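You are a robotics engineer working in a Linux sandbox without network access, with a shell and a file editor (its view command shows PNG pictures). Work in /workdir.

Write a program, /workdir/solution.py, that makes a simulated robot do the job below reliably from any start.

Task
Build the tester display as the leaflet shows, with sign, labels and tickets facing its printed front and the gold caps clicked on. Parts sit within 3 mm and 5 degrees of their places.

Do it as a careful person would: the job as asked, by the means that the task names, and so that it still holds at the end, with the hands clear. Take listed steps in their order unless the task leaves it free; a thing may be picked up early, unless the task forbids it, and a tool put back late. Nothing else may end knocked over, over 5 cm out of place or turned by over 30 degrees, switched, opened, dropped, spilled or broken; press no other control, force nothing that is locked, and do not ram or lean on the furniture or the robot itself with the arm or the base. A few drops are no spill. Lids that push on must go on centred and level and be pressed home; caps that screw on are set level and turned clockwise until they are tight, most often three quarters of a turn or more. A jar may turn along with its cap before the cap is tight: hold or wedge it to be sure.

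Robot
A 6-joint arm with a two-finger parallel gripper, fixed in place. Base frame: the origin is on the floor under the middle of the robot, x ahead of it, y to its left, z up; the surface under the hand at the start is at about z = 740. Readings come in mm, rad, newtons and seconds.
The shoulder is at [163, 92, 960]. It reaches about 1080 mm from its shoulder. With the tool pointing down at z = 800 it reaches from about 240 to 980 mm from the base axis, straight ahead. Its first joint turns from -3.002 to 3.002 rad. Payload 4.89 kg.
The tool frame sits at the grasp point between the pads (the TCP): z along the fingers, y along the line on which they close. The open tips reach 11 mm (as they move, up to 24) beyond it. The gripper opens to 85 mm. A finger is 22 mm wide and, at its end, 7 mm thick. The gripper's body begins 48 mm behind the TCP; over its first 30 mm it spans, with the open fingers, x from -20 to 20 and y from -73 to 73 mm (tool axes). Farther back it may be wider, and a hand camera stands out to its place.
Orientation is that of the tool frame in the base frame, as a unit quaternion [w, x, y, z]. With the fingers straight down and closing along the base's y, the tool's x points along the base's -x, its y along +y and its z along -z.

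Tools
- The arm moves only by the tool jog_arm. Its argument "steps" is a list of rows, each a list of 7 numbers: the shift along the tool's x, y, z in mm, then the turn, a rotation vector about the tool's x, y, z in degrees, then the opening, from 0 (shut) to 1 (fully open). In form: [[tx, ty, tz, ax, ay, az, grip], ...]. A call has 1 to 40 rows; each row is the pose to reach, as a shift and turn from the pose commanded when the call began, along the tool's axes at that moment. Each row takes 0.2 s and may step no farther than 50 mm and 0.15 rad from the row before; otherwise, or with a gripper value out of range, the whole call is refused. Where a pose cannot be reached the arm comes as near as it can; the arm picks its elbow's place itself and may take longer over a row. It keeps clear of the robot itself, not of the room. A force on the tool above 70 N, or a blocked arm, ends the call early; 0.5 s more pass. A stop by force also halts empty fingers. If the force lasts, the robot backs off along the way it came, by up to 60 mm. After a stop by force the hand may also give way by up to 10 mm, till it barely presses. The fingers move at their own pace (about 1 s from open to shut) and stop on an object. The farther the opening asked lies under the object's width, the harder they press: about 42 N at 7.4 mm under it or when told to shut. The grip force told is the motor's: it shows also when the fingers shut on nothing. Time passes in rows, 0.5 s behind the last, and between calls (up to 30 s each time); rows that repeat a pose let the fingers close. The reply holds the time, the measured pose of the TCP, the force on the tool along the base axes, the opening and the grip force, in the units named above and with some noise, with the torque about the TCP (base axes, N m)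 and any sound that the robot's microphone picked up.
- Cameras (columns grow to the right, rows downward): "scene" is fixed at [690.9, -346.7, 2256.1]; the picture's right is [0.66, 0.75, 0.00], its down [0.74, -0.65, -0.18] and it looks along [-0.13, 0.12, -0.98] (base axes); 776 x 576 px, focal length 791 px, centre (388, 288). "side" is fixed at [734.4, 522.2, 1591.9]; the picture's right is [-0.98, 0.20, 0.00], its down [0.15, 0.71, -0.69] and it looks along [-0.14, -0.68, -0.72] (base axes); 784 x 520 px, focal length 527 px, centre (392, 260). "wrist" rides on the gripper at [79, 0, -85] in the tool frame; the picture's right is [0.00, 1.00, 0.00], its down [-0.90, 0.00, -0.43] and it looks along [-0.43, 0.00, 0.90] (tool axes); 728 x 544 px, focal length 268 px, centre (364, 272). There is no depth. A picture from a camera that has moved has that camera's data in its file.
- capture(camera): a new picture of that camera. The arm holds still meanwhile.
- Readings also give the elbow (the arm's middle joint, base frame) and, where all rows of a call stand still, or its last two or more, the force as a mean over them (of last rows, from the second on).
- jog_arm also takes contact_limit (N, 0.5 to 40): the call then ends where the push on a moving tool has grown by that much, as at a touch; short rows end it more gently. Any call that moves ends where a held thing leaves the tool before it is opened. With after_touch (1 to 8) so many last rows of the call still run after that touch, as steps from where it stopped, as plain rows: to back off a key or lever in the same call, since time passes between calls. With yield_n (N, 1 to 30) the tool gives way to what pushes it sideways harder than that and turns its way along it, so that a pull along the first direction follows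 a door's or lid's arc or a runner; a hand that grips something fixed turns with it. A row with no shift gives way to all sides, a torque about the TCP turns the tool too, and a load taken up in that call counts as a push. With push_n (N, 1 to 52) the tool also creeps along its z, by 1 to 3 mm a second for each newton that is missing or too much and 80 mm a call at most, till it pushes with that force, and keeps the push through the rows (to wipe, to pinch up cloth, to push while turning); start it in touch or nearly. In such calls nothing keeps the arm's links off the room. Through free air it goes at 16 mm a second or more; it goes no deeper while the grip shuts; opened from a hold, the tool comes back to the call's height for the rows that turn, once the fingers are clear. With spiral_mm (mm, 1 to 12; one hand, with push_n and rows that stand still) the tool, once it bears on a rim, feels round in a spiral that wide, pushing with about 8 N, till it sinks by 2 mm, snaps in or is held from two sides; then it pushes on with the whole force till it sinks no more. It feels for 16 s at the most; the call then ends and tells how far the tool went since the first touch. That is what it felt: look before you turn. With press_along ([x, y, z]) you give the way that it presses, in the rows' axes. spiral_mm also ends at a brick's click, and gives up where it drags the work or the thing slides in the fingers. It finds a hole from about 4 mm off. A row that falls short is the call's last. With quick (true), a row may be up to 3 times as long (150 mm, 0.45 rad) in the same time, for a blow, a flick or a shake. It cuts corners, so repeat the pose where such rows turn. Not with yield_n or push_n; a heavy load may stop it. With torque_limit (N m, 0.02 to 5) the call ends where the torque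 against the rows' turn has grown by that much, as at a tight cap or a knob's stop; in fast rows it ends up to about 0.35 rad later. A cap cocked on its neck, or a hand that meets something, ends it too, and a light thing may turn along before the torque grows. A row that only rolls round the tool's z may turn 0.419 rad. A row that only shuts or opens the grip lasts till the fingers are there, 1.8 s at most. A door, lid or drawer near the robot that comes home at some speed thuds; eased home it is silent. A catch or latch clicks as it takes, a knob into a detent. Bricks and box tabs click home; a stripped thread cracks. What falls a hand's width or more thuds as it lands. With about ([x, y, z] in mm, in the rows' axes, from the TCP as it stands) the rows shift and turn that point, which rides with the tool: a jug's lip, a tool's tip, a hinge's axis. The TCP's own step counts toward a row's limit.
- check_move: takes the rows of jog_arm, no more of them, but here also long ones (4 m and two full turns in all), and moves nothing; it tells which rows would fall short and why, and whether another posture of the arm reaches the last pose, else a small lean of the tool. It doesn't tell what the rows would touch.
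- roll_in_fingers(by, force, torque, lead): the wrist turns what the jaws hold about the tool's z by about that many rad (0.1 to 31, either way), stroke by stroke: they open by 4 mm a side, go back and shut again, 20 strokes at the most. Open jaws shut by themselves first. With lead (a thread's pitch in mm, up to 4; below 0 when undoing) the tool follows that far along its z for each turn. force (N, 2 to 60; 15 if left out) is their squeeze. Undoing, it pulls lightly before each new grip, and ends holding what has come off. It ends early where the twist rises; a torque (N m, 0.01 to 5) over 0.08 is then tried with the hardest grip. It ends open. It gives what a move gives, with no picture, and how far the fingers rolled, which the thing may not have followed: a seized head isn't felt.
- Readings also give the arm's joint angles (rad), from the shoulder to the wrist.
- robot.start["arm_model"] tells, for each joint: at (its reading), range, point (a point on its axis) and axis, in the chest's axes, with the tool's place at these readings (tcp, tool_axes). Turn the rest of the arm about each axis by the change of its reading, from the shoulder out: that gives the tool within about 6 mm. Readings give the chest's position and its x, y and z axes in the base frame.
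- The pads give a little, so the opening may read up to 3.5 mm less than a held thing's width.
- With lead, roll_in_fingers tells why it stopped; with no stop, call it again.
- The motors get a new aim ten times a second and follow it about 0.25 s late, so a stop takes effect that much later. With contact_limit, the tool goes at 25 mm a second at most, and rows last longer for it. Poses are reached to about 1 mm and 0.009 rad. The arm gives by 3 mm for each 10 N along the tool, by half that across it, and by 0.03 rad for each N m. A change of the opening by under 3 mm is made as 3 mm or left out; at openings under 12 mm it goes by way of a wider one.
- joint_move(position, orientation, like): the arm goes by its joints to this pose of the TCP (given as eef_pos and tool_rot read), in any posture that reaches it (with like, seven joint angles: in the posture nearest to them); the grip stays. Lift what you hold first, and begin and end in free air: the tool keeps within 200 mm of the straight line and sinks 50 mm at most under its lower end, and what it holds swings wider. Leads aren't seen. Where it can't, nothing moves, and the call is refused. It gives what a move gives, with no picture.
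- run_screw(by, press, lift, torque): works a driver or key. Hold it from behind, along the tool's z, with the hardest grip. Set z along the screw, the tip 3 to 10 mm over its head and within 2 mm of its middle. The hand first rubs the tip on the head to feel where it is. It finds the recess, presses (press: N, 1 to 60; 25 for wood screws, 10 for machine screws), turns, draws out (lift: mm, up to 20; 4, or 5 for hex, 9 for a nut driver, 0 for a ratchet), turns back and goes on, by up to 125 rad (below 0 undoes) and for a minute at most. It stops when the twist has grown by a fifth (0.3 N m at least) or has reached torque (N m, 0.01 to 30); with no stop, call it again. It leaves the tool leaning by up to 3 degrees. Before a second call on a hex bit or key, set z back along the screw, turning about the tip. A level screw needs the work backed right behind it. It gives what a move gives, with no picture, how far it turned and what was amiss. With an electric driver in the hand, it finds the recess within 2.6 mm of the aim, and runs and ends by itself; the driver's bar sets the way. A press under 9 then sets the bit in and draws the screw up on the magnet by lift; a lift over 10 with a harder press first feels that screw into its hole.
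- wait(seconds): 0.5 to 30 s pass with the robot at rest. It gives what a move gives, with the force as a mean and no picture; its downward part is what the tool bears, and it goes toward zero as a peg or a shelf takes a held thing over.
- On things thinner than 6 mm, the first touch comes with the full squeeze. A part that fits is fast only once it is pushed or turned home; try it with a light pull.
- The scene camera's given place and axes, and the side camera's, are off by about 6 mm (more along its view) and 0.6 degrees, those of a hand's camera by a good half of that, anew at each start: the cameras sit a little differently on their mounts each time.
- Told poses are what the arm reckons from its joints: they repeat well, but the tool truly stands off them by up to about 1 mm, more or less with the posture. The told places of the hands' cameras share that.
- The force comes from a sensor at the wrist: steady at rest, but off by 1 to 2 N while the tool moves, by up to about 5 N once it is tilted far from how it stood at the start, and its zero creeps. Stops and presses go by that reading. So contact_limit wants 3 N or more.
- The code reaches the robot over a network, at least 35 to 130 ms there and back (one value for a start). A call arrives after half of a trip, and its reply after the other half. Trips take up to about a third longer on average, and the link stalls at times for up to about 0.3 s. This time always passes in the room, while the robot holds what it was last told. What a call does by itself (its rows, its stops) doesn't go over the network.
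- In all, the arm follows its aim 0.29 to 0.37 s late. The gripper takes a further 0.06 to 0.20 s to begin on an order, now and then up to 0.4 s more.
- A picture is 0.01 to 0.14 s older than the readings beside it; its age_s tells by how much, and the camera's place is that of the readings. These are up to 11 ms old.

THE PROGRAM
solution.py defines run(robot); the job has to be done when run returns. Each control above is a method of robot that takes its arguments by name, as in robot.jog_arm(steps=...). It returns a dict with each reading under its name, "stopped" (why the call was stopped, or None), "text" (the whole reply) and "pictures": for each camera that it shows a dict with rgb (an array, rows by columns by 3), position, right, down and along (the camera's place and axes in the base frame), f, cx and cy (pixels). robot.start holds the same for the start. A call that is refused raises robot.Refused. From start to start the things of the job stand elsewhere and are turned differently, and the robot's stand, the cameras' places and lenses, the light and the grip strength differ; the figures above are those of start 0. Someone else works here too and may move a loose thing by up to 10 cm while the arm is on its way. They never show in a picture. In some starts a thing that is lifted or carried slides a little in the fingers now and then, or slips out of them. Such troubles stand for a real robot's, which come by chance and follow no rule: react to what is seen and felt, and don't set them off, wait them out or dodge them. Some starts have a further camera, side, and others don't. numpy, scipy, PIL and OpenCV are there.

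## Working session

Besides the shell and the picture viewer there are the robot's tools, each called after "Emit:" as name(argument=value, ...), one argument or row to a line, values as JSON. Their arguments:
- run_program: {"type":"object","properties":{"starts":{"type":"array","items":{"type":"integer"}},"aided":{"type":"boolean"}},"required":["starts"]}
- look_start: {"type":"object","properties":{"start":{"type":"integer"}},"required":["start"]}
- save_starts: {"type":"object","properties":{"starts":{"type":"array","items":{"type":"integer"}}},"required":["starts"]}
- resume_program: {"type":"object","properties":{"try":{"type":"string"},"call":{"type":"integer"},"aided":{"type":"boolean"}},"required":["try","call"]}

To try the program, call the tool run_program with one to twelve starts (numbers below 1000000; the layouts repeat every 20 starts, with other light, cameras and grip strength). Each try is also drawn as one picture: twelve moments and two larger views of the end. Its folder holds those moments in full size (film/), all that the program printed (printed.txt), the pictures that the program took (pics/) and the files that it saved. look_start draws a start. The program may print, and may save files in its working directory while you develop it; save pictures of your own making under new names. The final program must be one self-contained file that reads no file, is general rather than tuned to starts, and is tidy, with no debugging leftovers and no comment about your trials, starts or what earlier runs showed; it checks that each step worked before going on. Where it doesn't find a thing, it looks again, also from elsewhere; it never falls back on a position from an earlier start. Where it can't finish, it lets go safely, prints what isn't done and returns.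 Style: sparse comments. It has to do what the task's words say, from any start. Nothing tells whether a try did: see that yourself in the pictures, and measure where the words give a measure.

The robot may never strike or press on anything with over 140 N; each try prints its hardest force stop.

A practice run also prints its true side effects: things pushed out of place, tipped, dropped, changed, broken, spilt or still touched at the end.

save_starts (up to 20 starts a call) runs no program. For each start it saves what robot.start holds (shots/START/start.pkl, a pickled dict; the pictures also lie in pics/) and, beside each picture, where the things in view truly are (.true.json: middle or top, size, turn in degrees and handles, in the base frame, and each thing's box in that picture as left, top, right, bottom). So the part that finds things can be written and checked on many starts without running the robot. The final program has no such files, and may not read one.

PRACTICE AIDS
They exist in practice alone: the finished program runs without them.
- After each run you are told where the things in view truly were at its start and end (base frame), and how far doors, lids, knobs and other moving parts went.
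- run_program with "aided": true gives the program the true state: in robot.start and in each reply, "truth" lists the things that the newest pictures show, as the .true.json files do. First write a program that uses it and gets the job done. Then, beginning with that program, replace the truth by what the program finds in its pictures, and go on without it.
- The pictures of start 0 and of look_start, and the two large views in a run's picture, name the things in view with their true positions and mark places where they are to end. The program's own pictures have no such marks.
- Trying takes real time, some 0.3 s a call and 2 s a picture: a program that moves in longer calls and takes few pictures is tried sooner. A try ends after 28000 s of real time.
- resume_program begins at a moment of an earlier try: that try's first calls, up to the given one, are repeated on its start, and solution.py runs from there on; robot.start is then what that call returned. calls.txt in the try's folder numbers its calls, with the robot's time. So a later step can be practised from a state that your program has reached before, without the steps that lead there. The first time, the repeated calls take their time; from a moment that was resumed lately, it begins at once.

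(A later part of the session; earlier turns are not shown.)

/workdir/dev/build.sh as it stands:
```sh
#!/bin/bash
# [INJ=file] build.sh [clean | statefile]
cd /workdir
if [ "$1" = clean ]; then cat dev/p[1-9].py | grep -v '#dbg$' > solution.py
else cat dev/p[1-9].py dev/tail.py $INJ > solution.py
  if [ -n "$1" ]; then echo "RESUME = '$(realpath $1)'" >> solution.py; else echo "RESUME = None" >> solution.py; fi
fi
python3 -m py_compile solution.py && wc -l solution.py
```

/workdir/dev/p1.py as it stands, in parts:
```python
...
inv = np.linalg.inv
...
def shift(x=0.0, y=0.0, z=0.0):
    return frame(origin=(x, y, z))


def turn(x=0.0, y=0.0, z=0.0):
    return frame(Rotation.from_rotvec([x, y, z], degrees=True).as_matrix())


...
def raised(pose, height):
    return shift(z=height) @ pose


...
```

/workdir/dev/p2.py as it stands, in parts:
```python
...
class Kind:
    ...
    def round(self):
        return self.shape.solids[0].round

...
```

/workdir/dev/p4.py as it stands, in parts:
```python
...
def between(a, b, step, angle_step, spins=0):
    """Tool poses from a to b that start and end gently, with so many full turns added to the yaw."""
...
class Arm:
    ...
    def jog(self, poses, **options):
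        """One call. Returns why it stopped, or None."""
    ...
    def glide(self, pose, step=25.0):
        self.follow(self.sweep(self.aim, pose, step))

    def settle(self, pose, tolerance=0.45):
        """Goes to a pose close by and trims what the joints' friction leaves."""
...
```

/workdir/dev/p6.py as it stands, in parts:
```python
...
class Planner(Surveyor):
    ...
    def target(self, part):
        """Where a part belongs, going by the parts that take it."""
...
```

```bash
cd /workdir; cat dev/p4.py; grep -E "^#(99|100|101|102|103) " runs/053_start1067/texts.txt | cut -c1-600
```

```text
# ---------------------------------------------------------------- the arm

FULL_OPENING = 85.0
# The elbow's stretch (1 is straight), the first and the last joint's angles, and balls round the wrist.
Posture = collections.namedtuple("Posture", "stretch swing roll balls")


def tip_reach(opening):
    """How far the finger tips stand beyond the TCP."""
    return 24.3 - 0.94 * (57.15 - np.sqrt(57.15 ** 2 - (opening / 2 - 4.9) ** 2))


def finger_solids(opening):
    inner, tip = opening / 2, tip_reach(opening)
    solids = [Solid((-20, -42, -100), (20, 42, -48))]
    for s in (-1, 1):
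        solids += [Solid((-11, s * inner, tip - 38), (11, s * (inner + 7), tip)),
                   Solid((-8, s * inner, tip - 42), (8, s * (inner + 13), tip - 6)),
                   Solid((-14, s * inner, -45), (14, s * (inner + 30), tip - 41)),
                   Solid((-20, s * inner / 2, -60), (20, s * (inner + 8), -36)),
                   Solid((-14, s * 30, -84), (14, s * (62 + opening / 8), tip - 62))]
    return solids


@functools.lru_cache(None)
def hand_points(opening):
    solids = finger_solids(opening) + [Solid((-55, -15, -120), (-32, 15, -83)),
                                       Solid((35, -15, -125), (97, 15, -83))]
    return np.vstack([s.surface(7) for s in solids] + [drum(38, -200, -100).surface(12)])


def yaw_and_swing(tool):
    """A tool's turn about the vertical, and its lean as a rotation vector after that turn."""
    down = tool[:3, :3] @ pointing_down()[:3, :3].T
    _, _, z, w = Rotation.from_matrix(down).as_quat()
    yaw = np.degrees(2 * np.arctan2(z, w))
    return yaw, untwist(turn(z=-yaw) @ frame(down))[3:]


def between(a, b, step, angle_step, spins=0):
    """Tool poses from a to b that start and end gently, with so many full turns added to the yaw."""
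    (yaw, swing), (last_yaw, last_swing) = yaw_and_swing(a), yaw_and_swing(b)
    turning, leaning, way = wrap(last_yaw - yaw) + 360 * spins, last_swing - swing, b[:3, 3] - a[:3, 3]
    count = int(np.ceil(1.6 * max(norm(way) / step, (abs(turning) + norm(leaning)) / angle_step) + 1e-3))
    return [standing(a[:3, 3] + t * way, yaw + t * turning) @ turn(*swing + t * leaning) @ pointing_down()
            for t in (1 - np.cos(np.pi * np.arange(1, count + 1) / count)) / 2]


def way_out(tool):
    """Upward, but not against either finger."""
    return unit(UP - tool[:3, 1] * tool[2, 1])


class Arm:
    """Moves the tool, keeps track of the commanded pose, and knows what the arm reaches."""

    def __init__(self, robot):
        self.robot, self.snapped, self.barred = robot, False, []
        self.read(robot.start)
        self.aim, self.opening = self.pose, FULL_OPENING
        model = robot.start["arm_model"]
        point, axis, tcp = np.array(model["point"]), np.array(model["axis"]), np.array(model["tcp"])
        self.shoulder = point[0] + robot.start["chest position"]
        self.upper = norm(np.cross(point[3] - point[1], axis[1]))
        self.fore = norm(np.cross(point[4] - point[3], axis[1]))
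        self.length = (tcp - point[5]) @ axis[6]
        self.wrist = abs((tcp - point[4]) @ axis[5])
        self.offset = (tcp - self.length * axis[6] - point[0]) @ axis[1]
        self.roll_limit = np.degrees(model["range"][6][1]) - 10

    def read(self, reply):
        self.reply = reply
        w, x, y, z = reply["tool_rot"]
        self.pose = frame(Rotation.from_quat([x, y, z, w]).as_matrix(), reply["eef_pos"])
        self.width, self.grip_force = reply["width"], reply["grip_force"]
        self.snapped |= "snap" in str(reply.get("heard"))

    def posture(self, pose):
        along = pose[:3, 2]
        centre = pose[:3, 3] - self.length * along
        out = centre - self.shoulder
        swing = np.arctan2(out[1], out[0]) - np.arcsin(min(1, self.offset / norm(out[:2])))
        side = np.array([-np.sin(swing), np.cos(swing), 0])
        back = unit(np.cross(side, along))
        roll = np.degrees(np.arctan2(np.cross(back, pose[:3, 0]) @ along, back @ pose[:3, 0]))
        joint = centre + self.wrist * back
        span = joint - self.offset * side - self.shoulder
        cosine = (norm(span) ** 2 + self.fore ** 2 - self.upper ** 2) / (2 * norm(span) * self.fore)
        elbow = turn(*side * np.degrees(np.arccos(min(1, cosine))))[:3, :3] @ -unit(span)
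        end = joint - self.offset * side
        balls = [centre - 20 * along, centre + 50 * back, joint + 20 * back, (joint + end) / 2, end,
                 end - 20 * side, end + 70 * elbow, end + 140 * elbow]
        return Posture(norm(span) / (self.upper + self.fore), np.degrees(swing), roll, np.array(balls))

    def reaches(self, pose, slack=0.0):
        stretch, swing, roll, balls = self.posture(pose)
        return (0.24 - slack < stretch < 0.992 + slack / 3 and abs(roll) < self.roll_limit + 400 * slack
                and swing > -103 - 200 * slack and all(slack or norm(balls[2] - ball) > 50 for ball in self.barred))

    def sweep(self, a, b, step=44.0, angle_step=7.5):
        """Poses from a to b, turning the way that the last joint allows."""
        short = between(a, b, step, angle_step)
        rolls = np.array([self.posture(pose).roll for pose in [a] + short])
        spins = int(np.round((np.unwrap(rolls, period=360)[-1] - rolls[-1]) / 360))
        return between(a, b, step, angle_step, spins) if spins else short

    def jog(self, poses, **options):
        """One call. Returns why it stopped, or None."""
        start = self.aim
        rows = [[*map(float, untwist(inv(start) @ pose)), self.opening / FULL_OPENING] for pose in poses]
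        try:
            self.read(self.robot.jog_arm(steps=rows, **options))
        except self.robot.Refused as refusal:
            raise Trouble(f"a move was refused ({refusal})") from refusal
        stopped = self.reply["stopped"]
        way = unit(poses[-1][:3, 3] - start[:3, 3])
        if stopped and "row's line" in stopped and np.allclose(start[:3, :3], poses[-1][:3, :3]):
            self.aim = shift(*way * (way @ (self.pose[:3, 3] - start[:3, 3]))) @ start
        elif stopped:
            self.aim = self.pose
        else:
            self.aim = poses[-1]
        dbg("  jog", len(rows), options, untwist(inv(self.aim) @ self.pose), self.reply["force"], self.width, self.reply["grip_force"], stopped and stopped[:90], self.reply.get("heard", ""), level=2)  #dbg
        return stopped

    def follow(self, poses):
        """Goes through poses in free air."""
        while poses:
            count = 1
            while count < min(len(poses), 40) and norm(untwist(inv(self.aim) @ poses[count])[3:]) < 170:
                count += 1
            stopped = self.jog(poses[:count])
            if stopped:
                raise Trouble(f"a move stopped ({stopped})")
            short = untwist(inv(self.aim) @ self.pose)
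            if norm(short[:3]) > 12 or norm(short[3:]) > 6:
                self.aim = self.pose
                self.barred.append(self.posture(poses[-1]).balls[2])
                raise NoWay("a move fell short")
            poses = poses[count:]
        error = untwist(inv(self.aim) @ self.pose)
        self.aim = self.aim @ twist(error * np.where(np.abs(error) > (1, 1, 1, 0.5, 0.5, 0.5), 1, 0.25))

    def glide(self, pose, step=25.0):
        self.follow(self.sweep(self.aim, pose, step))

    def settle(self, pose, tolerance=0.45):
        """Goes to a pose close by and trims what the joints' friction leaves."""
        self.glide(pose)
        for _ in range(3):
            error = (pose[:3, 3] - self.pose[:3, 3]) * (1, 1, 0)
            if norm(error) < tolerance:
                break
            self.jog([shift(*0.7 * error) @ self.aim])

    def advance(self, way, limit, step=5.0):
        """Shifts by way until the force has grown by limit. Tells whether it did."""
        count = int(np.clip(np.ceil(norm(way) / step), 1, 40))
        stopped = self.jog([shift(*way * (i + 1) / count) @ self.aim for i in range(count)],
                           contact_limit=limit)
        if stopped and "force" not in stopped:
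            raise Trouble(f"a move stopped ({stopped})")
        return bool(stopped)

    def press(self, force, way=np.zeros(3)):
        """Pushes down with a force while it shifts by way, and comes up again."""
        self.jog([shift(*way * i / 12) @ self.aim for i in range(1, 13)], push_n=force,
                 press_along=[float(-c) for c in self.aim[2, :3]])
        self.jog(between(self.aim, raised(self.aim, 20 + 0.6 * force), 15, 5))
        self.aim = self.pose

    def grip(self, opening):
        self.opening = float(np.clip(opening, 0, FULL_OPENING))
        self.jog([self.aim])

    def holds(self):
        self.jog([self.aim] * 4)
        return self.width > 1.2 and self.grip_force > 2.5


#99 time: 231.6
#100 time: 233.0
#101 time: 237.0
#102 time: 238.2
#103 time: 241.0
```

```bash
cd /workdir; cat dev/exp.sh; sed -n 140,175p dev/tail.py; ls runs/053_start1067/states | head -20; sed -n 94,104p runs/053_start1067/calls.txt | cut -c1-150; grep -A12 -E "^#(100|101) " runs/053_start1067/texts.txt | cut -c1-200
```

```text
#!/bin/bash
# exp.sh statefile <<< body  : builds a throw-away experiment that starts from a saved state
cd /workdir; dev/build.sh $1 >/dev/null
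{ echo "def _run(robot):"; echo "    b = Builder(robot); _load(b, _S['resume']); P = {p.name: p for p in b.parts}; arm = b.arm"; sed 's/^/    /'; } >> solution.py
python3 -m py_compile solution.py
        Builder.see_to = lenient
    if RESUME:
        d = _pickle.load(open(RESUME, "rb"))
        _S["calls"], _S["resume"] = d["calls"], d
        _S["start"] = spy.start = {**d["start"], **robot.start}
    _S["first"] = _S["calls"]
    try:
        _run(spy)
    except Exception:
        dbg(_tb.format_exc())
        _print(_tb.format_exc()[-300:])
0031_before_left_post.pkl
0048_inspected_left_post.pkl
0055_before_left_post.pkl
0057_before_right_post.pkl
0071_inspected_right_post.pkl
0078_before_right_post.pkl
0080_before_sign.pkl
0096_inspected_sign.pkl
0116_inspected_sign.pkl
0137_inspected_sign.pkl
0189_searched_sign.pkl
0190_before_sign.pkl
0215_inspected_sign.pkl
0230_before_sign.pkl
0237_before_left_cap.pkl
0250_inspected_left_cap.pkl
0261_before_left_cap.pkl
0263_before_right_cap.pkl
0273_inspected_right_cap.pkl
0281_before_right_cap.pkl
94 222.7 s jog_arm
95 227.2 s jog_arm
96 227.3 s capture
97 228.8 s jog_arm
98 230.4 s jog_arm
99 231.6 s jog_arm
100 233.0 s jog_arm
101 237.0 s jog_arm
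102 238.2 s jog_arm
103 241.0 s jog_arm
104 243.6 s jog_arm
#100 time: 233.0
eef_pos: [709.0, -329.2, 1088.3]
tool_rot: [-0.046, -0.382, 0.923, -0.019]
force: [-0.1, -0.9, 0.0]
mean force: [-0.09, -0.86, 0.19]
moment: [0.11, -0.01, 0.02]
width: 2.7
grip_force: 29.5
joint angles: [-0.621, 0.576, 0.0, 0.958, 1.518, 1.669, -1.407]
elbow: [251.8, -129.0, 1315.9]
joints allow a turn about the tool's z of: [4.363, -1.571]
chest position: [0.0, 0.1, 960.0]
chest axes: [[1.0, 0.0, 0.0], [0.0, 1.0, 0.0], [0.0, 0.0, 1.0]]
#101 time: 237.0
eef_pos: [708.8, -328.7, 1049.4]
tool_rot: [-0.046, -0.382, 0.923, -0.019]
force: [1.2, -1.1, 0.2]
moment: [0.14, 0.21, 0.0]
width: 2.7
grip_force: 29.5
joint angles: [-0.621, 0.576, 0.0, 1.056, 1.616, 1.669, -1.405]
elbow: [253.0, -129.0, 1316.0]
joints allow a turn about the tool's z of: [4.363, -1.571]
chest position: [0.0, 0.1, 960.0]
chest axes: [[1.0, 0.0, 0.0], [0.0, 1.0, 0.0], [0.0, 0.0, 1.0]]
#102 time: 238.2
```

```bash
cd /workdir; dev/exp.sh runs/053_start1067/states/0096_inspected_sign.pkl <<'E'
sign = P["sign"]; target = b.target(sign)
arm.aim = arm.pose
def tipped(x, z, angle):
    return target @ shift(x, 0, sign.depth + z) @ turn(y=-angle) @ inv(b.hold)
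def readings(n):
    out = [arm.reply["moment"] @ target[:3, 1]]
    for _ in range(n):
        arm.jog([arm.aim] * 2); out.append(arm.reply["moment"] @ target[:3, 1])
    return np.round(out, 2)
arm.settle(tipped(2.3, 40, 6))
_print("free", readings(8))
for pose in (tipped(2.3, 1.7, 6), tipped(-2.5, 1.7, 6), tipped(-1.9, -9, 0), tipped(0, -14, 0)):
    stopped = arm.jog(between(arm.aim, pose, 4, 1), contact_limit=4)
    _print(bool(stopped), readings(6), arm.reply.get("mean force"))
arm.glide(raised(arm.aim, 60), 10)
_print("free upright", readings(6))
arm.settle(tipped(8, 40, 6))
_print("free", readings(4))
stopped = arm.jog(between(arm.aim, tipped(8, 1.7, 6), 4, 1), contact_limit=4)
_print("onto post top", bool(stopped), readings(4), arm.reply.get("mean force"))
E
```

```text
(no output)
```

Emit:
resume_program(
  try="053_start1067",
  call=100,
)

```text
start 1067: the program ran to its end; ended at 306 s after 54 calls; force stops 0; side effects: display sign is still touched; picture: runs/054_start1067/film.png
truly, at the start (base frame, mm): shelf support middle [822.0, 107.0, 796.0], turned -135.0 degrees; grooved post middle [889.0, 40.0, 862.0], turned -135.0 degrees; shelf support middle [779.0, 65.0, 796.0], turned -135.0 degrees; grooved post middle [846.0, -2.0, 862.0], turned -135.0 degrees; display shelf middle [467.0, -172.0, 758.0], turned -129.0 degrees; header sign middle [908.0, -113.0, 797.0], turned -135.0 degrees; pink tester middle [454.0, -557.0, 793.0], turned -127.0 degrees; teal tester middle [525.0, -468.0, 793.0], turned 140.0 degrees; orange tester middle [408.0, -603.0, 793.0], turned -120.0 degrees; purple tester middle [500.0, -511.0, 793.0], turned -141.0 degrees; green cream pot middle [399.0, -501.0, 767.0], turned 81.0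 degrees; green name ticket middle [302.0, -363.0, 767.0], turned -135.0 degrees; blue cream pot middle [486.0, -426.0, 767.0], turned -67.0 degrees; blue name ticket middle [249.0, -416.0, 767.0], turned -135.0 degrees; brown cream pot middle [339.0, -422.0, 767.0], turned -93.0 degrees; brown name ticket middle [355.0, -310.0, 767.0], turned -135.0 degrees
truly, at the end (base frame, mm): shelf support middle [822.0, 107.0, 796.0], turned -135.0 degrees; grooved post middle [779.0, -256.0, 867.0], turned -135.0 degrees; shelf support middle [779.0, 65.0, 796.0], turned -135.0 degrees; grooved post middle [627.0, -408.0, 866.0], turned 46.0 degrees; display shelf middle [467.0, -172.0, 758.0], turned -129.0 degrees; header sign middle [702.0, -335.0, 1013.0], turned -135.0 degrees; pink tester middle [454.0, -557.0, 793.0], turned -127.0 degrees; teal tester middle [525.0, -468.0, 793.0], turned 140.0 degrees; orange tester middle [408.0, -603.0, 793.0], turned -120.0 degrees; purple tester middle [500.0, -511.0, 793.0], turned -141.0 degrees; green cream pot middle [399.0, -501.0, 767.0], turned 81.0 degrees; green name ticket middle [302.0, -363.0, 767.0], turned -135.0 degrees; blue cream pot middle [486.0, -426.0, 767.0], turned -67.0 degrees; blue name ticket middle [249.0, -416.0, 767.0], turned -135.0 degrees; brown cream pot middle [339.0, -422.0, 767.0], turned -93.0 degrees; brown name ticket middle [355.0, -310.0, 767.0], turned -135.0 degrees
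free [0.04 0.04 0.04 0.03 0.01 0.04 0.03 0.03 0.04]
False [-0.01 -0.05 -0.03 -0.05 -0.03 -0.02 -0.05] [0.98, -0.74, -0.39]
False [0.05 0.07 0.01 0.04 0.04 0.02 0.04] [0.63, -1.35, -0.18]
False [ 0.01 -0.04  0.    0.01 -0.02  0.   -0.02] [0.19, -0.36, 0.44]
False [-0.07 -0.04 -0.04 -0.06 -0.04 -0.07 -0.04] [0.4, -0.26, -0.63]
free upright [-0.07 -0.12 -0.08 -0.12 -0.09 -0.09 -0.1 ]
free [-0.06 -0.06 -0.06 -0.07 -0.06]
onto post top False [-0.03 -0.01  0.01 -0.04  0.03] [0.49, -0.59, 0.33]
```

```bash
cd /workdir; dev/build.sh
```

```text
2638 solution.py
```

Emit:
run_program(
  starts=[400,401,402,403,404,405,406,407,408,409,410,411],
)

```text
start 400: the program ran to its end; ended at 993 s after 587 calls; force stops 0; side effects: none; picture: runs/055_start400/film.png
truly, at the start (base frame, mm): shelf support middle [786.0, 143.0, 796.0], turned -135.0 degrees; grooved post middle [853.0, 75.0, 862.0], turned -135.0 degrees; shelf support middle [744.0, 100.0, 796.0], turned -135.0 degrees; grooved post middle [811.0, 33.0, 862.0], turned -135.0 degrees; display shelf middle [491.0, -184.0, 758.0], turned -134.0 degrees; header sign middle [873.0, -78.0, 797.0], turned -135.0 degrees; pink tester middle [418.0, -522.0, 793.0], turned -127.0 degrees; teal tester middle [510.0, -430.0, 793.0], turned -147.0 degrees; orange tester middle [373.0, -568.0, 793.0], turned -120.0 degrees; purple tester middle [464.0, -476.0, 793.0], turned -141.0 degrees; green cream pot middle [299.0, -414.0, 767.0], turned 32.0 degrees; green name ticket middle [267.0, -327.0, 767.0], turned -135.0 degrees; blue cream pot middle [444.0, -594.0, 762.0], turned 81.0 degrees; blue name ticket middle [213.0, -380.0, 767.0], turned -135.0 degrees; brown cream pot middle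 [359.0, -474.0, 767.0], turned 76.0 degrees; brown name ticket middle [320.0, -274.0, 767.0], turned -135.0 degrees
truly, at the end (base frame, mm): shelf support middle [716.0, -179.0, 800.0], turned -135.0 degrees; grooved post middle [591.0, -374.0, 866.0], turned 45.0 degrees; shelf support middle [548.0, -345.0, 800.0], turned -135.0 degrees; grooved post middle [744.0, -221.0, 866.0], turned -135.0 degrees; display shelf middle [632.0, -262.0, 832.0], turned -135.0 degrees; header sign middle [668.0, -297.0, 951.0], turned -135.0 degrees; pink tester middle [690.0, -204.0, 873.0], turned -135.0 degrees; teal tester middle [652.0, -244.0, 873.0], turned -136.0 degrees; orange tester middle [614.0, -282.0, 873.0], turned -137.0 degrees; purple tester middle [574.0, -320.0, 873.0], turned -136.0 degrees; green cream pot middle [656.0, -151.0, 785.0], turned -136.0 degrees; green name ticket middle [630.0, -124.0, 781.0], turned -134.0 degrees; blue cream pot middle [610.0, -196.0, 785.0], turned -135.0 degrees; blue name ticket middle [584.0, -169.0, 781.0], turned -134.0 degrees; brown cream pot middle [565.0, -241.0, 785.0], turned -134.0 degrees; brown name ticket middle [539.0, -215.0, 781.0], turned -134.0 degrees
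The display is built.

start 401: the program ran to its end; ended at 967 s after 537 calls; force stops 0; side effects: none; picture: runs/055_start401/film.png
truly, at the start (base frame, mm): shelf support middle [822.0, 107.0, 796.0], turned -135.0 degrees; grooved post middle [889.0, 40.0, 862.0], turned -135.0 degrees; shelf support middle [779.0, 65.0, 796.0], turned -135.0 degrees; grooved post middle [846.0, -2.0, 862.0], turned -135.0 degrees; display shelf middle [532.0, -161.0, 758.0], turned -134.0 degrees; header sign middle [908.0, -113.0, 797.0], turned -135.0 degrees; pink tester middle [454.0, -557.0, 793.0], turned -127.0 degrees; teal tester middle [527.0, -466.0, 793.0], turned -61.0 degrees; orange tester middle [408.0, -603.0, 793.0], turned -120.0 degrees; purple tester middle [500.0, -511.0, 793.0], turned -141.0 degrees; green cream pot middle [389.0, -499.0, 767.0], turned -149.0 degrees; green name ticket middle [302.0, -363.0, 767.0], turned -135.0 degrees; blue cream pot middle [551.0, -555.0, 763.0], turned 62.0 degrees; blue name ticket middle [249.0, -416.0, 767.0], turned -135.0 degrees; brown cream pot middle [447.0, -420.0, 767.0], turned -64.0 degrees; brown name ticket middle [355.0, -310.0, 767.0], turned -135.0 degrees
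truly, at the end (base frame, mm): shelf support middle [751.0, -213.0, 800.0], turned -135.0 degrees; grooved post middle [778.0, -256.0, 866.0], turned -135.0 degrees; shelf support middle [584.0, -380.0, 800.0], turned -135.0 degrees; grooved post middle [627.0, -408.0, 866.0], turned 45.0 degrees; display shelf middle [668.0, -297.0, 832.0], turned -135.0 degrees; header sign middle [703.0, -332.0, 951.0], turned -135.0 degrees; pink tester middle [725.0, -239.0, 873.0], turned -135.0 degrees; teal tester middle [688.0, -278.0, 873.0], turned -135.0 degrees; orange tester middle [649.0, -316.0, 873.0], turned -136.0 degrees; purple tester middle [611.0, -354.0, 873.0], turned -135.0 degrees; green cream pot middle [691.0, -186.0, 785.0], turned -136.0 degrees; green name ticket middle [665.0, -159.0, 781.0], turned -134.0 degrees; blue cream pot middle [646.0, -230.0, 785.0], turned -135.0 degrees; blue name ticket middle [620.0, -204.0, 781.0], turned -134.0 degrees; brown cream pot middle [602.0, -276.0, 785.0], turned -135.0 degrees; brown name ticket middle [575.0, -249.0, 781.0], turned -134.0 degrees
The display is built.

start 402: the program ran to its end; ended at 980 s after 604 calls; force stops 0; side effects: none; picture: runs/055_start402/film.png
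truly, at the start (base frame, mm): shelf support middle [786.0, 72.0, 796.0], turned -135.0 degrees; grooved post middle [853.0, 5.0, 862.0], turned -135.0 degrees; shelf support middle [744.0, 30.0, 796.0], turned -135.0 degrees; grooved post middle [811.0, -38.0, 862.0], turned -135.0 degrees; display shelf middle [455.0, -230.0, 758.0], turned 31.0 degrees; header sign middle [873.0, -149.0, 797.0], turned -135.0 degrees; pink tester middle [428.0, -610.0, 793.0], turned -83.0 degrees; teal tester middle [519.0, -518.0, 793.0], turned -37.0 degrees; orange tester middle [373.0, -639.0, 793.0], turned -120.0 degrees; purple tester middle [464.0, -547.0, 793.0], turned -141.0 degrees; green cream pot middle [327.0, -550.0, 767.0], turned -128.0 degrees; green name ticket middle [266.0, -398.0, 767.0], turned -135.0 degrees; blue cream pot middle [436.0, -441.0, 767.0], turned -131.0 degrees; blue name ticket middle [213.0, -451.0, 767.0], turned -135.0 degrees; brown cream pot middle [284.0, -478.0, 767.0], turned 180.0 degrees; brown name ticket middle [320.0, -345.0, 767.0], turned -135.0 degrees
truly, at the end (base frame, mm): shelf support middle [716.0, -249.0, 800.0], turned -135.0 degrees; grooved post middle [592.0, -444.0, 866.0], turned 46.0 degrees; shelf support middle [549.0, -415.0, 800.0], turned -135.0 degrees; grooved post middle [743.0, -292.0, 866.0], turned -135.0 degrees; display shelf middle [632.0, -332.0, 832.0], turned 45.0 degrees; header sign middle [668.0, -368.0, 951.0], turned -135.0 degrees; pink tester middle [690.0, -275.0, 873.0], turned -134.0 degrees; teal tester middle [651.0, -312.0, 873.0], turned -134.0 degrees; orange tester middle [612.0, -351.0, 873.0], turned -133.0 degrees; purple tester middle [575.0, -389.0, 873.0],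 turned -134.0 degrees; green cream pot middle [656.0, -220.0, 785.0], turned -135.0 degrees; green name ticket middle [630.0, -195.0, 781.0], turned -134.0 degrees; blue cream pot middle [612.0, -266.0, 785.0], turned -135.0 degrees; blue name ticket middle [585.0, -240.0, 781.0], turned -134.0 degrees; brown cream pot middle [566.0, -311.0, 785.0], turned -136.0 degrees; brown name ticket middle [539.0, -285.0, 781.0], turned -134.0 degrees
The display is built.

start 403: the program ran to its end; ended at 825 s after 499 calls; force stops 0; side effects: none; picture: runs/055_start403/film.png
truly, at the start (base frame, mm): shelf support middle [786.0, 72.0, 796.0], turned -135.0 degrees; grooved post middle [853.0, 5.0, 862.0], turned -135.0 degrees; shelf support middle [744.0, 30.0, 796.0], turned -135.0 degrees; grooved post middle [811.0, -37.0, 862.0], turned -135.0 degrees; display shelf middle [518.0, -218.0, 758.0], turned -137.0 degrees; header sign middle [873.0, -149.0, 797.0], turned -135.0 degrees; pink tester middle [419.0, -593.0, 793.0], turned -127.0 degrees; teal tester middle [522.0, -515.0, 793.0], turned 70.0 degrees; orange tester middle [373.0, -639.0, 793.0], turned -120.0 degrees; purple tester middle [465.0, -547.0, 793.0], turned -141.0 degrees; green cream pot middle [327.0, -550.0, 767.0], turned -128.0 degrees; green name ticket middle [267.0, -398.0, 767.0], turned -135.0 degrees; blue cream pot middle [370.0, -366.0, 767.0], turned 128.0 degrees; blue name ticket middle [214.0, -451.0, 767.0], turned -135.0 degrees; brown cream pot middle [408.0, -513.0, 767.0], turned 145.0 degrees; brown name ticket middle [320.0, -345.0, 767.0], turned -135.0 degrees
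truly, at the end (base frame, mm): shelf support middle [716.0, -249.0, 800.0], turned -135.0 degrees; grooved post middle [592.0, -444.0, 866.0], turned 45.0 degrees; shelf support middle [548.0, -416.0, 800.0], turned -135.0 degrees; grooved post middle [743.0, -291.0, 866.0], turned -135.0 degrees; display shelf middle [632.0, -332.0, 832.0], turned -135.0 degrees; header sign middle [667.0, -367.0, 951.0], turned -135.0 degrees; pink tester middle [689.0, -276.0, 873.0], turned -135.0 degrees; teal tester middle [651.0, -313.0, 873.0], turned -135.0 degrees; orange tester middle [613.0, -351.0, 873.0], turned -134.0 degrees; purple tester middle [574.0, -390.0, 873.0], turned -135.0 degrees; green cream pot middle [656.0, -220.0, 785.0], turned -136.0 degrees; green name ticket middle [630.0, -194.0, 781.0], turned -134.0 degrees; blue cream pot middle [611.0, -266.0, 785.0], turned -135.0 degrees; blue name ticket middle [585.0, -239.0, 781.0], turned -134.0 degrees; brown cream pot middle [565.0, -311.0, 785.0], turned -135.0 degrees; brown name ticket middle [540.0, -285.0, 781.0], turned -134.0 degrees
The display is built.

start 404: the program ran to its end; ended at 783 s after 475 calls; force stops 0; side effects: none; picture: runs/055_start404/film.png
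truly, at the start (base frame, mm): shelf support middle [892.0, -34.0, 796.0], turned -135.0 degrees; grooved post middle [960.0, -101.0, 862.0], turned -135.0 degrees; shelf support middle [850.0, -76.0, 796.0], turned -135.0 degrees; grooved post middle [917.0, -144.0, 862.0], turned -135.0 degrees; display shelf middle [622.0, -285.0, 758.0], turned -129.0 degrees; header sign middle [979.0, -255.0, 797.0], turned -135.0 degrees; pink tester middle [525.0, -699.0, 793.0], turned -127.0 degrees; teal tester middle [600.0, -607.0, 793.0], turned -101.0 degrees; orange tester middle [479.0, -745.0, 793.0], turned -120.0 degrees; purple tester middle [571.0, -653.0, 793.0], turned -141.0 degrees; green cream pot middle [433.0, -656.0, 767.0], turned -128.0 degrees; green name ticket middle [373.0, -504.0, 767.0], turned -135.0 degrees; blue cream pot middle [665.0, -651.0, 763.0], turned -78.0 degrees; blue name ticket middle [320.0, -557.0, 767.0], turned -135.0 degrees; brown cream pot middle [489.0, -600.0, 767.0], turned -129.0 degrees; brown name ticket middle [426.0, -451.0, 767.0], turned -135.0 degrees
truly, at the end (base frame, mm): shelf support middle [822.0, -355.0, 800.0], turned -135.0 degrees; grooved post middle [698.0, -550.0, 866.0], turned 45.0 degrees; shelf support middle [655.0, -522.0, 800.0], turned -135.0 degrees; grooved post middle [850.0, -398.0, 866.0], turned -135.0 degrees; display shelf middle [738.0, -439.0, 832.0], turned -135.0 degrees; header sign middle [774.0, -474.0, 951.0], turned -135.0 degrees; pink tester middle [797.0, -382.0, 873.0], turned -135.0 degrees; teal tester middle [757.0, -420.0, 873.0], turned -134.0 degrees; orange tester middle [720.0, -458.0, 873.0], turned -134.0 degrees; purple tester middle [681.0, -496.0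, 873.0], turned -135.0 degrees; green cream pot middle [762.0, -327.0, 785.0], turned -135.0 degrees; green name ticket middle [736.0, -301.0, 781.0], turned -134.0 degrees; blue cream pot middle [717.0, -371.0, 785.0], turned -135.0 degrees; blue name ticket middle [691.0, -346.0, 781.0], turned -134.0 degrees; brown cream pot middle [672.0, -417.0, 785.0], turned -135.0 degrees; brown name ticket middle [646.0, -391.0, 781.0], turned -134.0 degrees
The display is built.

start 405: the program ran to its end; ended at 824 s after 518 calls; force stops 0; side effects: none; picture: runs/055_start405/film.png
truly, at the start (base frame, mm): shelf support middle [822.0, -34.0, 796.0], turned -135.0 degrees; grooved post middle [889.0, -101.0, 862.0], turned -135.0 degrees; shelf support middle [779.0, -76.0, 796.0], turned -135.0 degrees; grooved post middle [846.0, -144.0, 862.0], turned -135.0 degrees; display shelf middle [532.0, -303.0, 758.0], turned -133.0 degrees; header sign middle [908.0, -255.0, 797.0], turned -135.0 degrees; pink tester middle [454.0, -699.0, 793.0], turned -127.0 degrees; teal tester middle [558.0, -617.0, 793.0], turned -64.0 degrees; orange tester middle [408.0, -745.0, 793.0], turned -120.0 degrees; purple tester middle [500.0, -653.0, 793.0], turned -141.0 degrees; green cream pot middle [362.0, -656.0, 767.0], turned -128.0 degrees; green name ticket middle [302.0, -504.0, 767.0], turned -135.0 degrees; blue cream pot middle [434.0, -501.0, 767.0], turned -141.0 degrees; blue name ticket middle [249.0, -557.0, 767.0], turned -135.0 degrees; brown cream pot middle [429.0, -623.0, 767.0], turned -85.0 degrees; brown name ticket middle [355.0, -451.0, 767.0], turned -135.0 degrees
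truly, at the end (base frame, mm): shelf support middle [751.0, -355.0, 800.0], turned -135.0 degrees; grooved post middle [779.0, -398.0, 866.0], turned -135.0 degrees; shelf support middle [584.0, -522.0, 800.0], turned -135.0 degrees; grooved post middle [627.0, -550.0, 866.0], turned 45.0 degrees; display shelf middle [668.0, -439.0, 832.0], turned -135.0 degrees; header sign middle [703.0, -474.0, 951.0], turned -135.0 degrees; pink tester middle [725.0, -382.0, 873.0], turned -135.0 degrees; teal tester middle [687.0, -420.0, 873.0], turned -137.0 degrees; orange tester middle [649.0, -458.0, 873.0], turned -136.0 degrees; purple tester middle [612.0, -497.0, 873.0], turned -136.0 degrees; green cream pot middle [692.0, -326.0, 785.0], turned -136.0 degrees; green name ticket middle [665.0, -300.0, 781.0], turned -134.0 degrees; blue cream pot middle [647.0, -371.0, 785.0], turned -135.0 degrees; blue name ticket middle [621.0, -345.0, 781.0], turned -134.0 degrees; brown cream pot middle [601.0, -417.0, 785.0], turned -135.0 degrees; brown name ticket middle [575.0, -391.0, 781.0], turned -134.0 degrees
The display is built.

start 406: the program ran to its end; ended at 881 s after 537 calls; force stops 0; side effects: none; picture: runs/055_start406/film.png
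truly, at the start (base frame, mm): shelf support middle [963.0, 107.0, 796.0], turned -135.0 degrees; grooved post middle [1030.0, 40.0, 862.0], turned -135.0 degrees; shelf support middle [921.0, 65.0, 796.0], turned -135.0 degrees; grooved post middle [988.0, -2.0, 862.0], turned -135.0 degrees; display shelf middle [673.0, -161.0, 758.0], turned -134.0 degrees; header sign middle [1049.0, -114.0, 797.0], turned -135.0 degrees; pink tester middle [595.0, -557.0, 793.0], turned -127.0 degrees; teal tester middle [710.0, -467.0, 793.0], turned 153.0 degrees; orange tester middle [549.0, -603.0, 793.0], turned -120.0 degrees; purple tester middle [641.0, -511.0, 793.0], turned -141.0 degrees; green cream pot middle [517.0, -535.0, 767.0], turned 131.0 degrees; green name ticket middle [443.0, -363.0, 767.0], turned -135.0 degrees; blue cream pot middle [590.0, -349.0, 767.0], turned 9.0 degrees; blue name ticket middle [390.0, -416.0, 767.0], turned -135.0 degrees; brown cream pot middle [498.0, -439.0, 767.0], turned 47.0 degrees; brown name ticket middle [496.0, -310.0, 767.0], turned -135.0 degrees
truly, at the end (base frame, mm): shelf support middle [892.0, -214.0, 800.0], turned -135.0 degrees; grooved post middle [920.0, -256.0, 866.0], turned -135.0 degrees; shelf support middle [725.0, -380.0, 800.0], turned -135.0 degrees; grooved post middle [768.0, -408.0, 866.0], turned 45.0 degrees; display shelf middle [809.0, -297.0, 832.0], turned -135.0 degrees; header sign middle [844.0, -333.0, 951.0], turned -135.0 degrees; pink tester middle [867.0, -241.0, 873.0], turned -136.0 degrees; teal tester middle [829.0, -279.0, 873.0], turned -135.0 degrees; orange tester middle [790.0, -317.0, 873.0], turned -135.0 degrees; purple tester middle [752.0, -355.0, 873.0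], turned -135.0 degrees; green cream pot middle [832.0, -185.0, 785.0], turned -135.0 degrees; green name ticket middle [807.0, -159.0, 781.0], turned -134.0 degrees; blue cream pot middle [787.0, -230.0, 785.0], turned -135.0 degrees; blue name ticket middle [762.0, -204.0, 781.0], turned -134.0 degrees; brown cream pot middle [742.0, -276.0, 785.0], turned -134.0 degrees; brown name ticket middle [716.0, -250.0, 781.0], turned -134.0 degrees
The display is built.

start 407: the program ran to its end; ended at 939 s after 550 calls; force stops 0; side effects: none; picture: runs/055_start407/film.png
truly, at the start (base frame, mm): shelf support middle [822.0, 107.0, 796.0], turned -135.0 degrees; grooved post middle [889.0, 40.0, 862.0], turned -135.0 degrees; shelf support middle [779.0, 65.0, 796.0], turned -135.0 degrees; grooved post middle [846.0, -2.0, 862.0], turned -135.0 degrees; display shelf middle [467.0, -172.0, 758.0], turned -129.0 degrees; header sign middle [908.0, -113.0, 797.0], turned -135.0 degrees; pink tester middle [454.0, -557.0, 793.0], turned -127.0 degrees; teal tester middle [525.0, -468.0, 793.0], turned 140.0 degrees; orange tester middle [408.0, -603.0, 793.0], turned -120.0 degrees; purple tester middle [500.0, -511.0, 793.0], turned -141.0 degrees; green cream pot middle [399.0, -501.0, 767.0], turned 81.0 degrees; green name ticket middle [302.0, -363.0, 767.0], turned -135.0 degrees; blue cream pot middle [486.0, -426.0, 767.0], turned -67.0 degrees; blue name ticket middle [249.0, -416.0, 767.0], turned -135.0 degrees; brown cream pot middle [339.0, -422.0, 767.0], turned -93.0 degrees; brown name ticket middle [355.0, -310.0, 767.0], turned -135.0 degrees
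truly, at the end (base frame, mm): shelf support middle [751.0, -214.0, 800.0], turned -135.0 degrees; grooved post middle [779.0, -257.0, 866.0], turned -135.0 degrees; shelf support middle [584.0, -381.0, 800.0], turned -135.0 degrees; grooved post middle [627.0, -408.0, 866.0], turned 44.0 degrees; display shelf middle [668.0, -298.0, 832.0], turned -135.0 degrees; header sign middle [703.0, -332.0, 951.0], turned -135.0 degrees; pink tester middle [725.0, -241.0, 873.0], turned -135.0 degrees; teal tester middle [687.0, -280.0, 873.0], turned -135.0 degrees; orange tester middle [650.0, -317.0, 873.0], turned -135.0 degrees; purple tester middle [611.0, -356.0, 873.0], turned -135.0 degrees; green cream pot middle [691.0, -184.0, 785.0], turned -137.0 degrees; green name ticket middle [665.0, -159.0, 781.0], turned -134.0 degrees; blue cream pot middle [646.0, -231.0, 785.0], turned -134.0 degrees; blue name ticket middle [620.0, -205.0, 781.0], turned -134.0 degrees; brown cream pot middle [601.0, -276.0, 785.0], turned -134.0 degrees; brown name ticket middle [575.0, -250.0, 781.0], turned -134.0 degrees
The display is built.

start 408: the program ran to its end; ended at 898 s after 540 calls; force stops 0; side effects: none; picture: runs/055_start408/film.png
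truly, at the start (base frame, mm): shelf support middle [963.0, 107.0, 796.0], turned -135.0 degrees; grooved post middle [1030.0, 40.0, 862.0], turned -135.0 degrees; shelf support middle [921.0, 65.0, 796.0], turned -135.0 degrees; grooved post middle [988.0, -2.0, 862.0], turned -135.0 degrees; display shelf middle [661.0, -190.0, 758.0], turned -144.0 degrees; header sign middle [1050.0, -113.0, 797.0], turned -135.0 degrees; pink tester middle [595.0, -557.0, 793.0], turned -127.0 degrees; teal tester middle [687.0, -465.0, 793.0], turned -147.0 degrees; orange tester middle [534.0, -602.0, 793.0], turned -153.0 degrees; purple tester middle [641.0, -511.0, 793.0], turned -141.0 degrees; green cream pot middle [470.0, -424.0, 767.0], turned -124.0 degrees; green name ticket middle [443.0, -363.0, 767.0], turned -135.0 degrees; blue cream pot middle [410.0, -478.0, 767.0], turned -104.0 degrees; blue name ticket middle [390.0, -416.0, 767.0], turned -135.0 degrees; brown cream pot middle [579.0, -421.0, 767.0], turned -33.0 degrees; brown name ticket middle [496.0, -310.0, 767.0], turned -135.0 degrees
truly, at the end (base frame, mm): shelf support middle [892.0, -214.0, 800.0], turned -135.0 degrees; grooved post middle [768.0, -409.0, 866.0], turned 45.0 degrees; shelf support middle [726.0, -380.0, 800.0], turned -135.0 degrees; grooved post middle [920.0, -256.0, 866.0], turned -135.0 degrees; display shelf middle [809.0, -297.0, 832.0], turned -135.0 degrees; header sign middle [844.0, -332.0, 951.0], turned -135.0 degrees; pink tester middle [867.0, -240.0, 873.0], turned -135.0 degrees; teal tester middle [829.0, -278.0, 873.0], turned -135.0 degrees; orange tester middle [791.0, -317.0, 873.0], turned -134.0 degrees; purple tester middle [753.0, -355.0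, 873.0], turned -135.0 degrees; green cream pot middle [833.0, -186.0, 785.0], turned -136.0 degrees; green name ticket middle [807.0, -159.0, 781.0], turned -134.0 degrees; blue cream pot middle [788.0, -231.0, 785.0], turned -135.0 degrees; blue name ticket middle [761.0, -205.0, 781.0], turned -134.0 degrees; brown cream pot middle [743.0, -277.0, 785.0], turned -134.0 degrees; brown name ticket middle [716.0, -249.0, 781.0], turned -134.0 degrees
The display is built.

start 409: the program ran to its end; ended at 1053 s after 594 calls; force stops 0; side effects: none; picture: runs/055_start409/film.png
truly, at the start (base frame, mm): shelf support middle [963.0, 107.0, 796.0], turned -135.0 degrees; grooved post middle [1030.0, 40.0, 862.0], turned -135.0 degrees; shelf support middle [921.0, 65.0, 796.0], turned -135.0 degrees; grooved post middle [988.0, -2.0, 862.0], turned -135.0 degrees; display shelf middle [706.0, -152.0, 758.0], turned 53.0 degrees; header sign middle [1049.0, -114.0, 797.0], turned -135.0 degrees; pink tester middle [579.0, -547.0, 793.0], turned 122.0 degrees; teal tester middle [687.0, -465.0, 793.0], turned -147.0 degrees; orange tester middle [549.0, -603.0, 793.0], turned -120.0 degrees; purple tester middle [641.0, -511.0, 793.0], turned -141.0 degrees; green cream pot middle [471.0, -420.0, 767.0], turned 153.0 degrees; green name ticket middle [443.0, -363.0, 767.0], turned -135.0 degrees; blue cream pot middle [600.0, -369.0, 767.0], turned -45.0 degrees; blue name ticket middle [390.0, -416.0, 767.0], turned -135.0 degrees; brown cream pot middle [582.0, -446.0, 767.0], turned 178.0 degrees; brown name ticket middle [496.0, -310.0, 767.0], turned -135.0 degrees
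truly, at the end (base frame, mm): shelf support middle [892.0, -214.0, 800.0], turned -135.0 degrees; grooved post middle [920.0, -256.0, 866.0], turned -135.0 degrees; shelf support middle [726.0, -381.0, 800.0], turned -135.0 degrees; grooved post middle [768.0, -408.0, 866.0], turned 45.0 degrees; display shelf middle [809.0, -297.0, 832.0], turned 45.0 degrees; header sign middle [845.0, -332.0, 951.0], turned -135.0 degrees; pink tester middle [866.0, -240.0, 873.0], turned -137.0 degrees; teal tester middle [828.0, -278.0, 873.0], turned -135.0 degrees; orange tester middle [790.0, -317.0, 873.0], turned -134.0 degrees; purple tester middle [752.0, -355.0, 873.0], turned -135.0 degrees; green cream pot middle [833.0, -185.0, 785.0], turned -135.0 degrees; green name ticket middle [806.0, -160.0, 781.0], turned -134.0 degrees; blue cream pot middle [787.0, -231.0, 785.0], turned -135.0 degrees; blue name ticket middle [761.0, -205.0, 781.0], turned -134.0 degrees; brown cream pot middle [742.0, -276.0, 785.0], turned -134.0 degrees; brown name ticket middle [716.0, -250.0, 781.0], turned -134.0 degrees
The display is built.

start 410: the program ran to its end; ended at 909 s after 526 calls; force stops 0; side effects: none; picture: runs/055_start410/film.png
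truly, at the start (base frame, mm): shelf support middle [857.0, 72.0, 796.0], turned -135.0 degrees; grooved post middle [924.0, 5.0, 862.0], turned -135.0 degrees; shelf support middle [815.0, 30.0, 796.0], turned -135.0 degrees; grooved post middle [882.0, -37.0, 862.0], turned -135.0 degrees; display shelf middle [567.0, -197.0, 758.0], turned -133.0 degrees; header sign middle [943.0, -149.0, 797.0], turned -135.0 degrees; pink tester middle [489.0, -593.0, 793.0], turned -127.0 degrees; teal tester middle [581.0, -501.0, 793.0], turned -147.0 degrees; orange tester middle [450.0, -634.0, 793.0], turned 47.0 degrees; purple tester middle [530.0, -555.0, 793.0], turned -105.0 degrees; green cream pot middle [397.0, -550.0, 767.0], turned -128.0 degrees; green name ticket middle [337.0, -398.0, 767.0], turned -135.0 degrees; blue cream pot middle [430.0, -366.0, 767.0], turned 20.0 degrees; blue name ticket middle [284.0, -451.0, 767.0], turned -135.0 degrees; brown cream pot middle [373.0, -466.0, 767.0], turned -139.0 degrees; brown name ticket middle [390.0, -345.0, 767.0], turned -135.0 degrees
truly, at the end (base frame, mm): shelf support middle [786.0, -249.0, 800.0], turned -135.0 degrees; grooved post middle [662.0, -444.0, 866.0], turned 45.0 degrees; shelf support middle [620.0, -416.0, 800.0], turned -135.0 degrees; grooved post middle [814.0, -291.0, 866.0], turned -135.0 degrees; display shelf middle [703.0, -333.0, 832.0], turned -135.0 degrees; header sign middle [738.0, -367.0, 951.0], turned -135.0 degrees; pink tester middle [759.0, -276.0, 873.0], turned -136.0 degrees; teal tester middle [722.0, -313.0, 873.0], turned -135.0 degrees; orange tester middle [684.0, -352.0, 873.0], turned -136.0 degrees; purple tester middle [646.0, -390.0, 873.0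], turned -136.0 degrees; green cream pot middle [727.0, -221.0, 785.0], turned -136.0 degrees; green name ticket middle [700.0, -195.0, 781.0], turned -134.0 degrees; blue cream pot middle [681.0, -265.0, 785.0], turned -135.0 degrees; blue name ticket middle [655.0, -240.0, 781.0], turned -134.0 degrees; brown cream pot middle [637.0, -310.0, 785.0], turned -135.0 degrees; brown name ticket middle [610.0, -285.0, 781.0], turned -134.0 degrees
The display is built.

start 411: the program ran to its end; ended at 980 s after 587 calls; force stops 0; side effects: none; picture: runs/055_start411/film.png
truly, at the start (base frame, mm): shelf support middle [786.0, 72.0, 796.0], turned -135.0 degrees; grooved post middle [853.0, 5.0, 862.0], turned -135.0 degrees; shelf support middle [744.0, 30.0, 796.0], turned -135.0 degrees; grooved post middle [811.0, -37.0, 862.0], turned -135.0 degrees; display shelf middle [520.0, -173.0, 758.0], turned 47.0 degrees; header sign middle [873.0, -149.0, 797.0], turned -135.0 degrees; pink tester middle [419.0, -593.0, 793.0], turned -127.0 degrees; teal tester middle [511.0, -501.0, 793.0], turned -147.0 degrees; orange tester middle [373.0, -639.0, 793.0], turned -120.0 degrees; purple tester middle [478.0, -542.0, 793.0], turned 120.0 degrees; green cream pot middle [354.0, -572.0, 767.0], turned -10.0 degrees; green name ticket middle [267.0, -398.0, 767.0], turned -135.0 degrees; blue cream pot middle [436.0, -441.0, 767.0], turned -131.0 degrees; blue name ticket middle [214.0, -451.0, 767.0], turned -135.0 degrees; brown cream pot middle [264.0, -476.0, 767.0], turned 35.0 degrees; brown name ticket middle [320.0, -345.0, 767.0], turned -135.0 degrees
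truly, at the end (base frame, mm): shelf support middle [716.0, -248.0, 800.0], turned -135.0 degrees; grooved post middle [591.0, -444.0, 866.0], turned 45.0 degrees; shelf support middle [549.0, -416.0, 800.0], turned -135.0 degrees; grooved post middle [744.0, -292.0, 866.0], turned -135.0 degrees; display shelf middle [632.0, -333.0, 832.0], turned 45.0 degrees; header sign middle [667.0, -368.0, 951.0], turned -135.0 degrees; pink tester middle [690.0, -275.0, 873.0], turned -134.0 degrees; teal tester middle [651.0, -313.0, 873.0], turned -134.0 degrees; orange tester middle [613.0, -352.0, 873.0], turned -136.0 degrees; purple tester middle [575.0, -390.0, 873.0], turned -136.0 degrees; green cream pot middle [656.0, -220.0, 785.0], turned -136.0 degrees; green name ticket middle [630.0, -194.0, 781.0], turned -134.0 degrees; blue cream pot middle [611.0, -266.0, 785.0], turned -135.0 degrees; blue name ticket middle [585.0, -240.0, 781.0], turned -134.0 degrees; brown cream pot middle [565.0, -310.0, 785.0], turned -136.0 degrees; brown name ticket middle [539.0, -285.0, 781.0], turned -134.0 degrees
The display is built.
```

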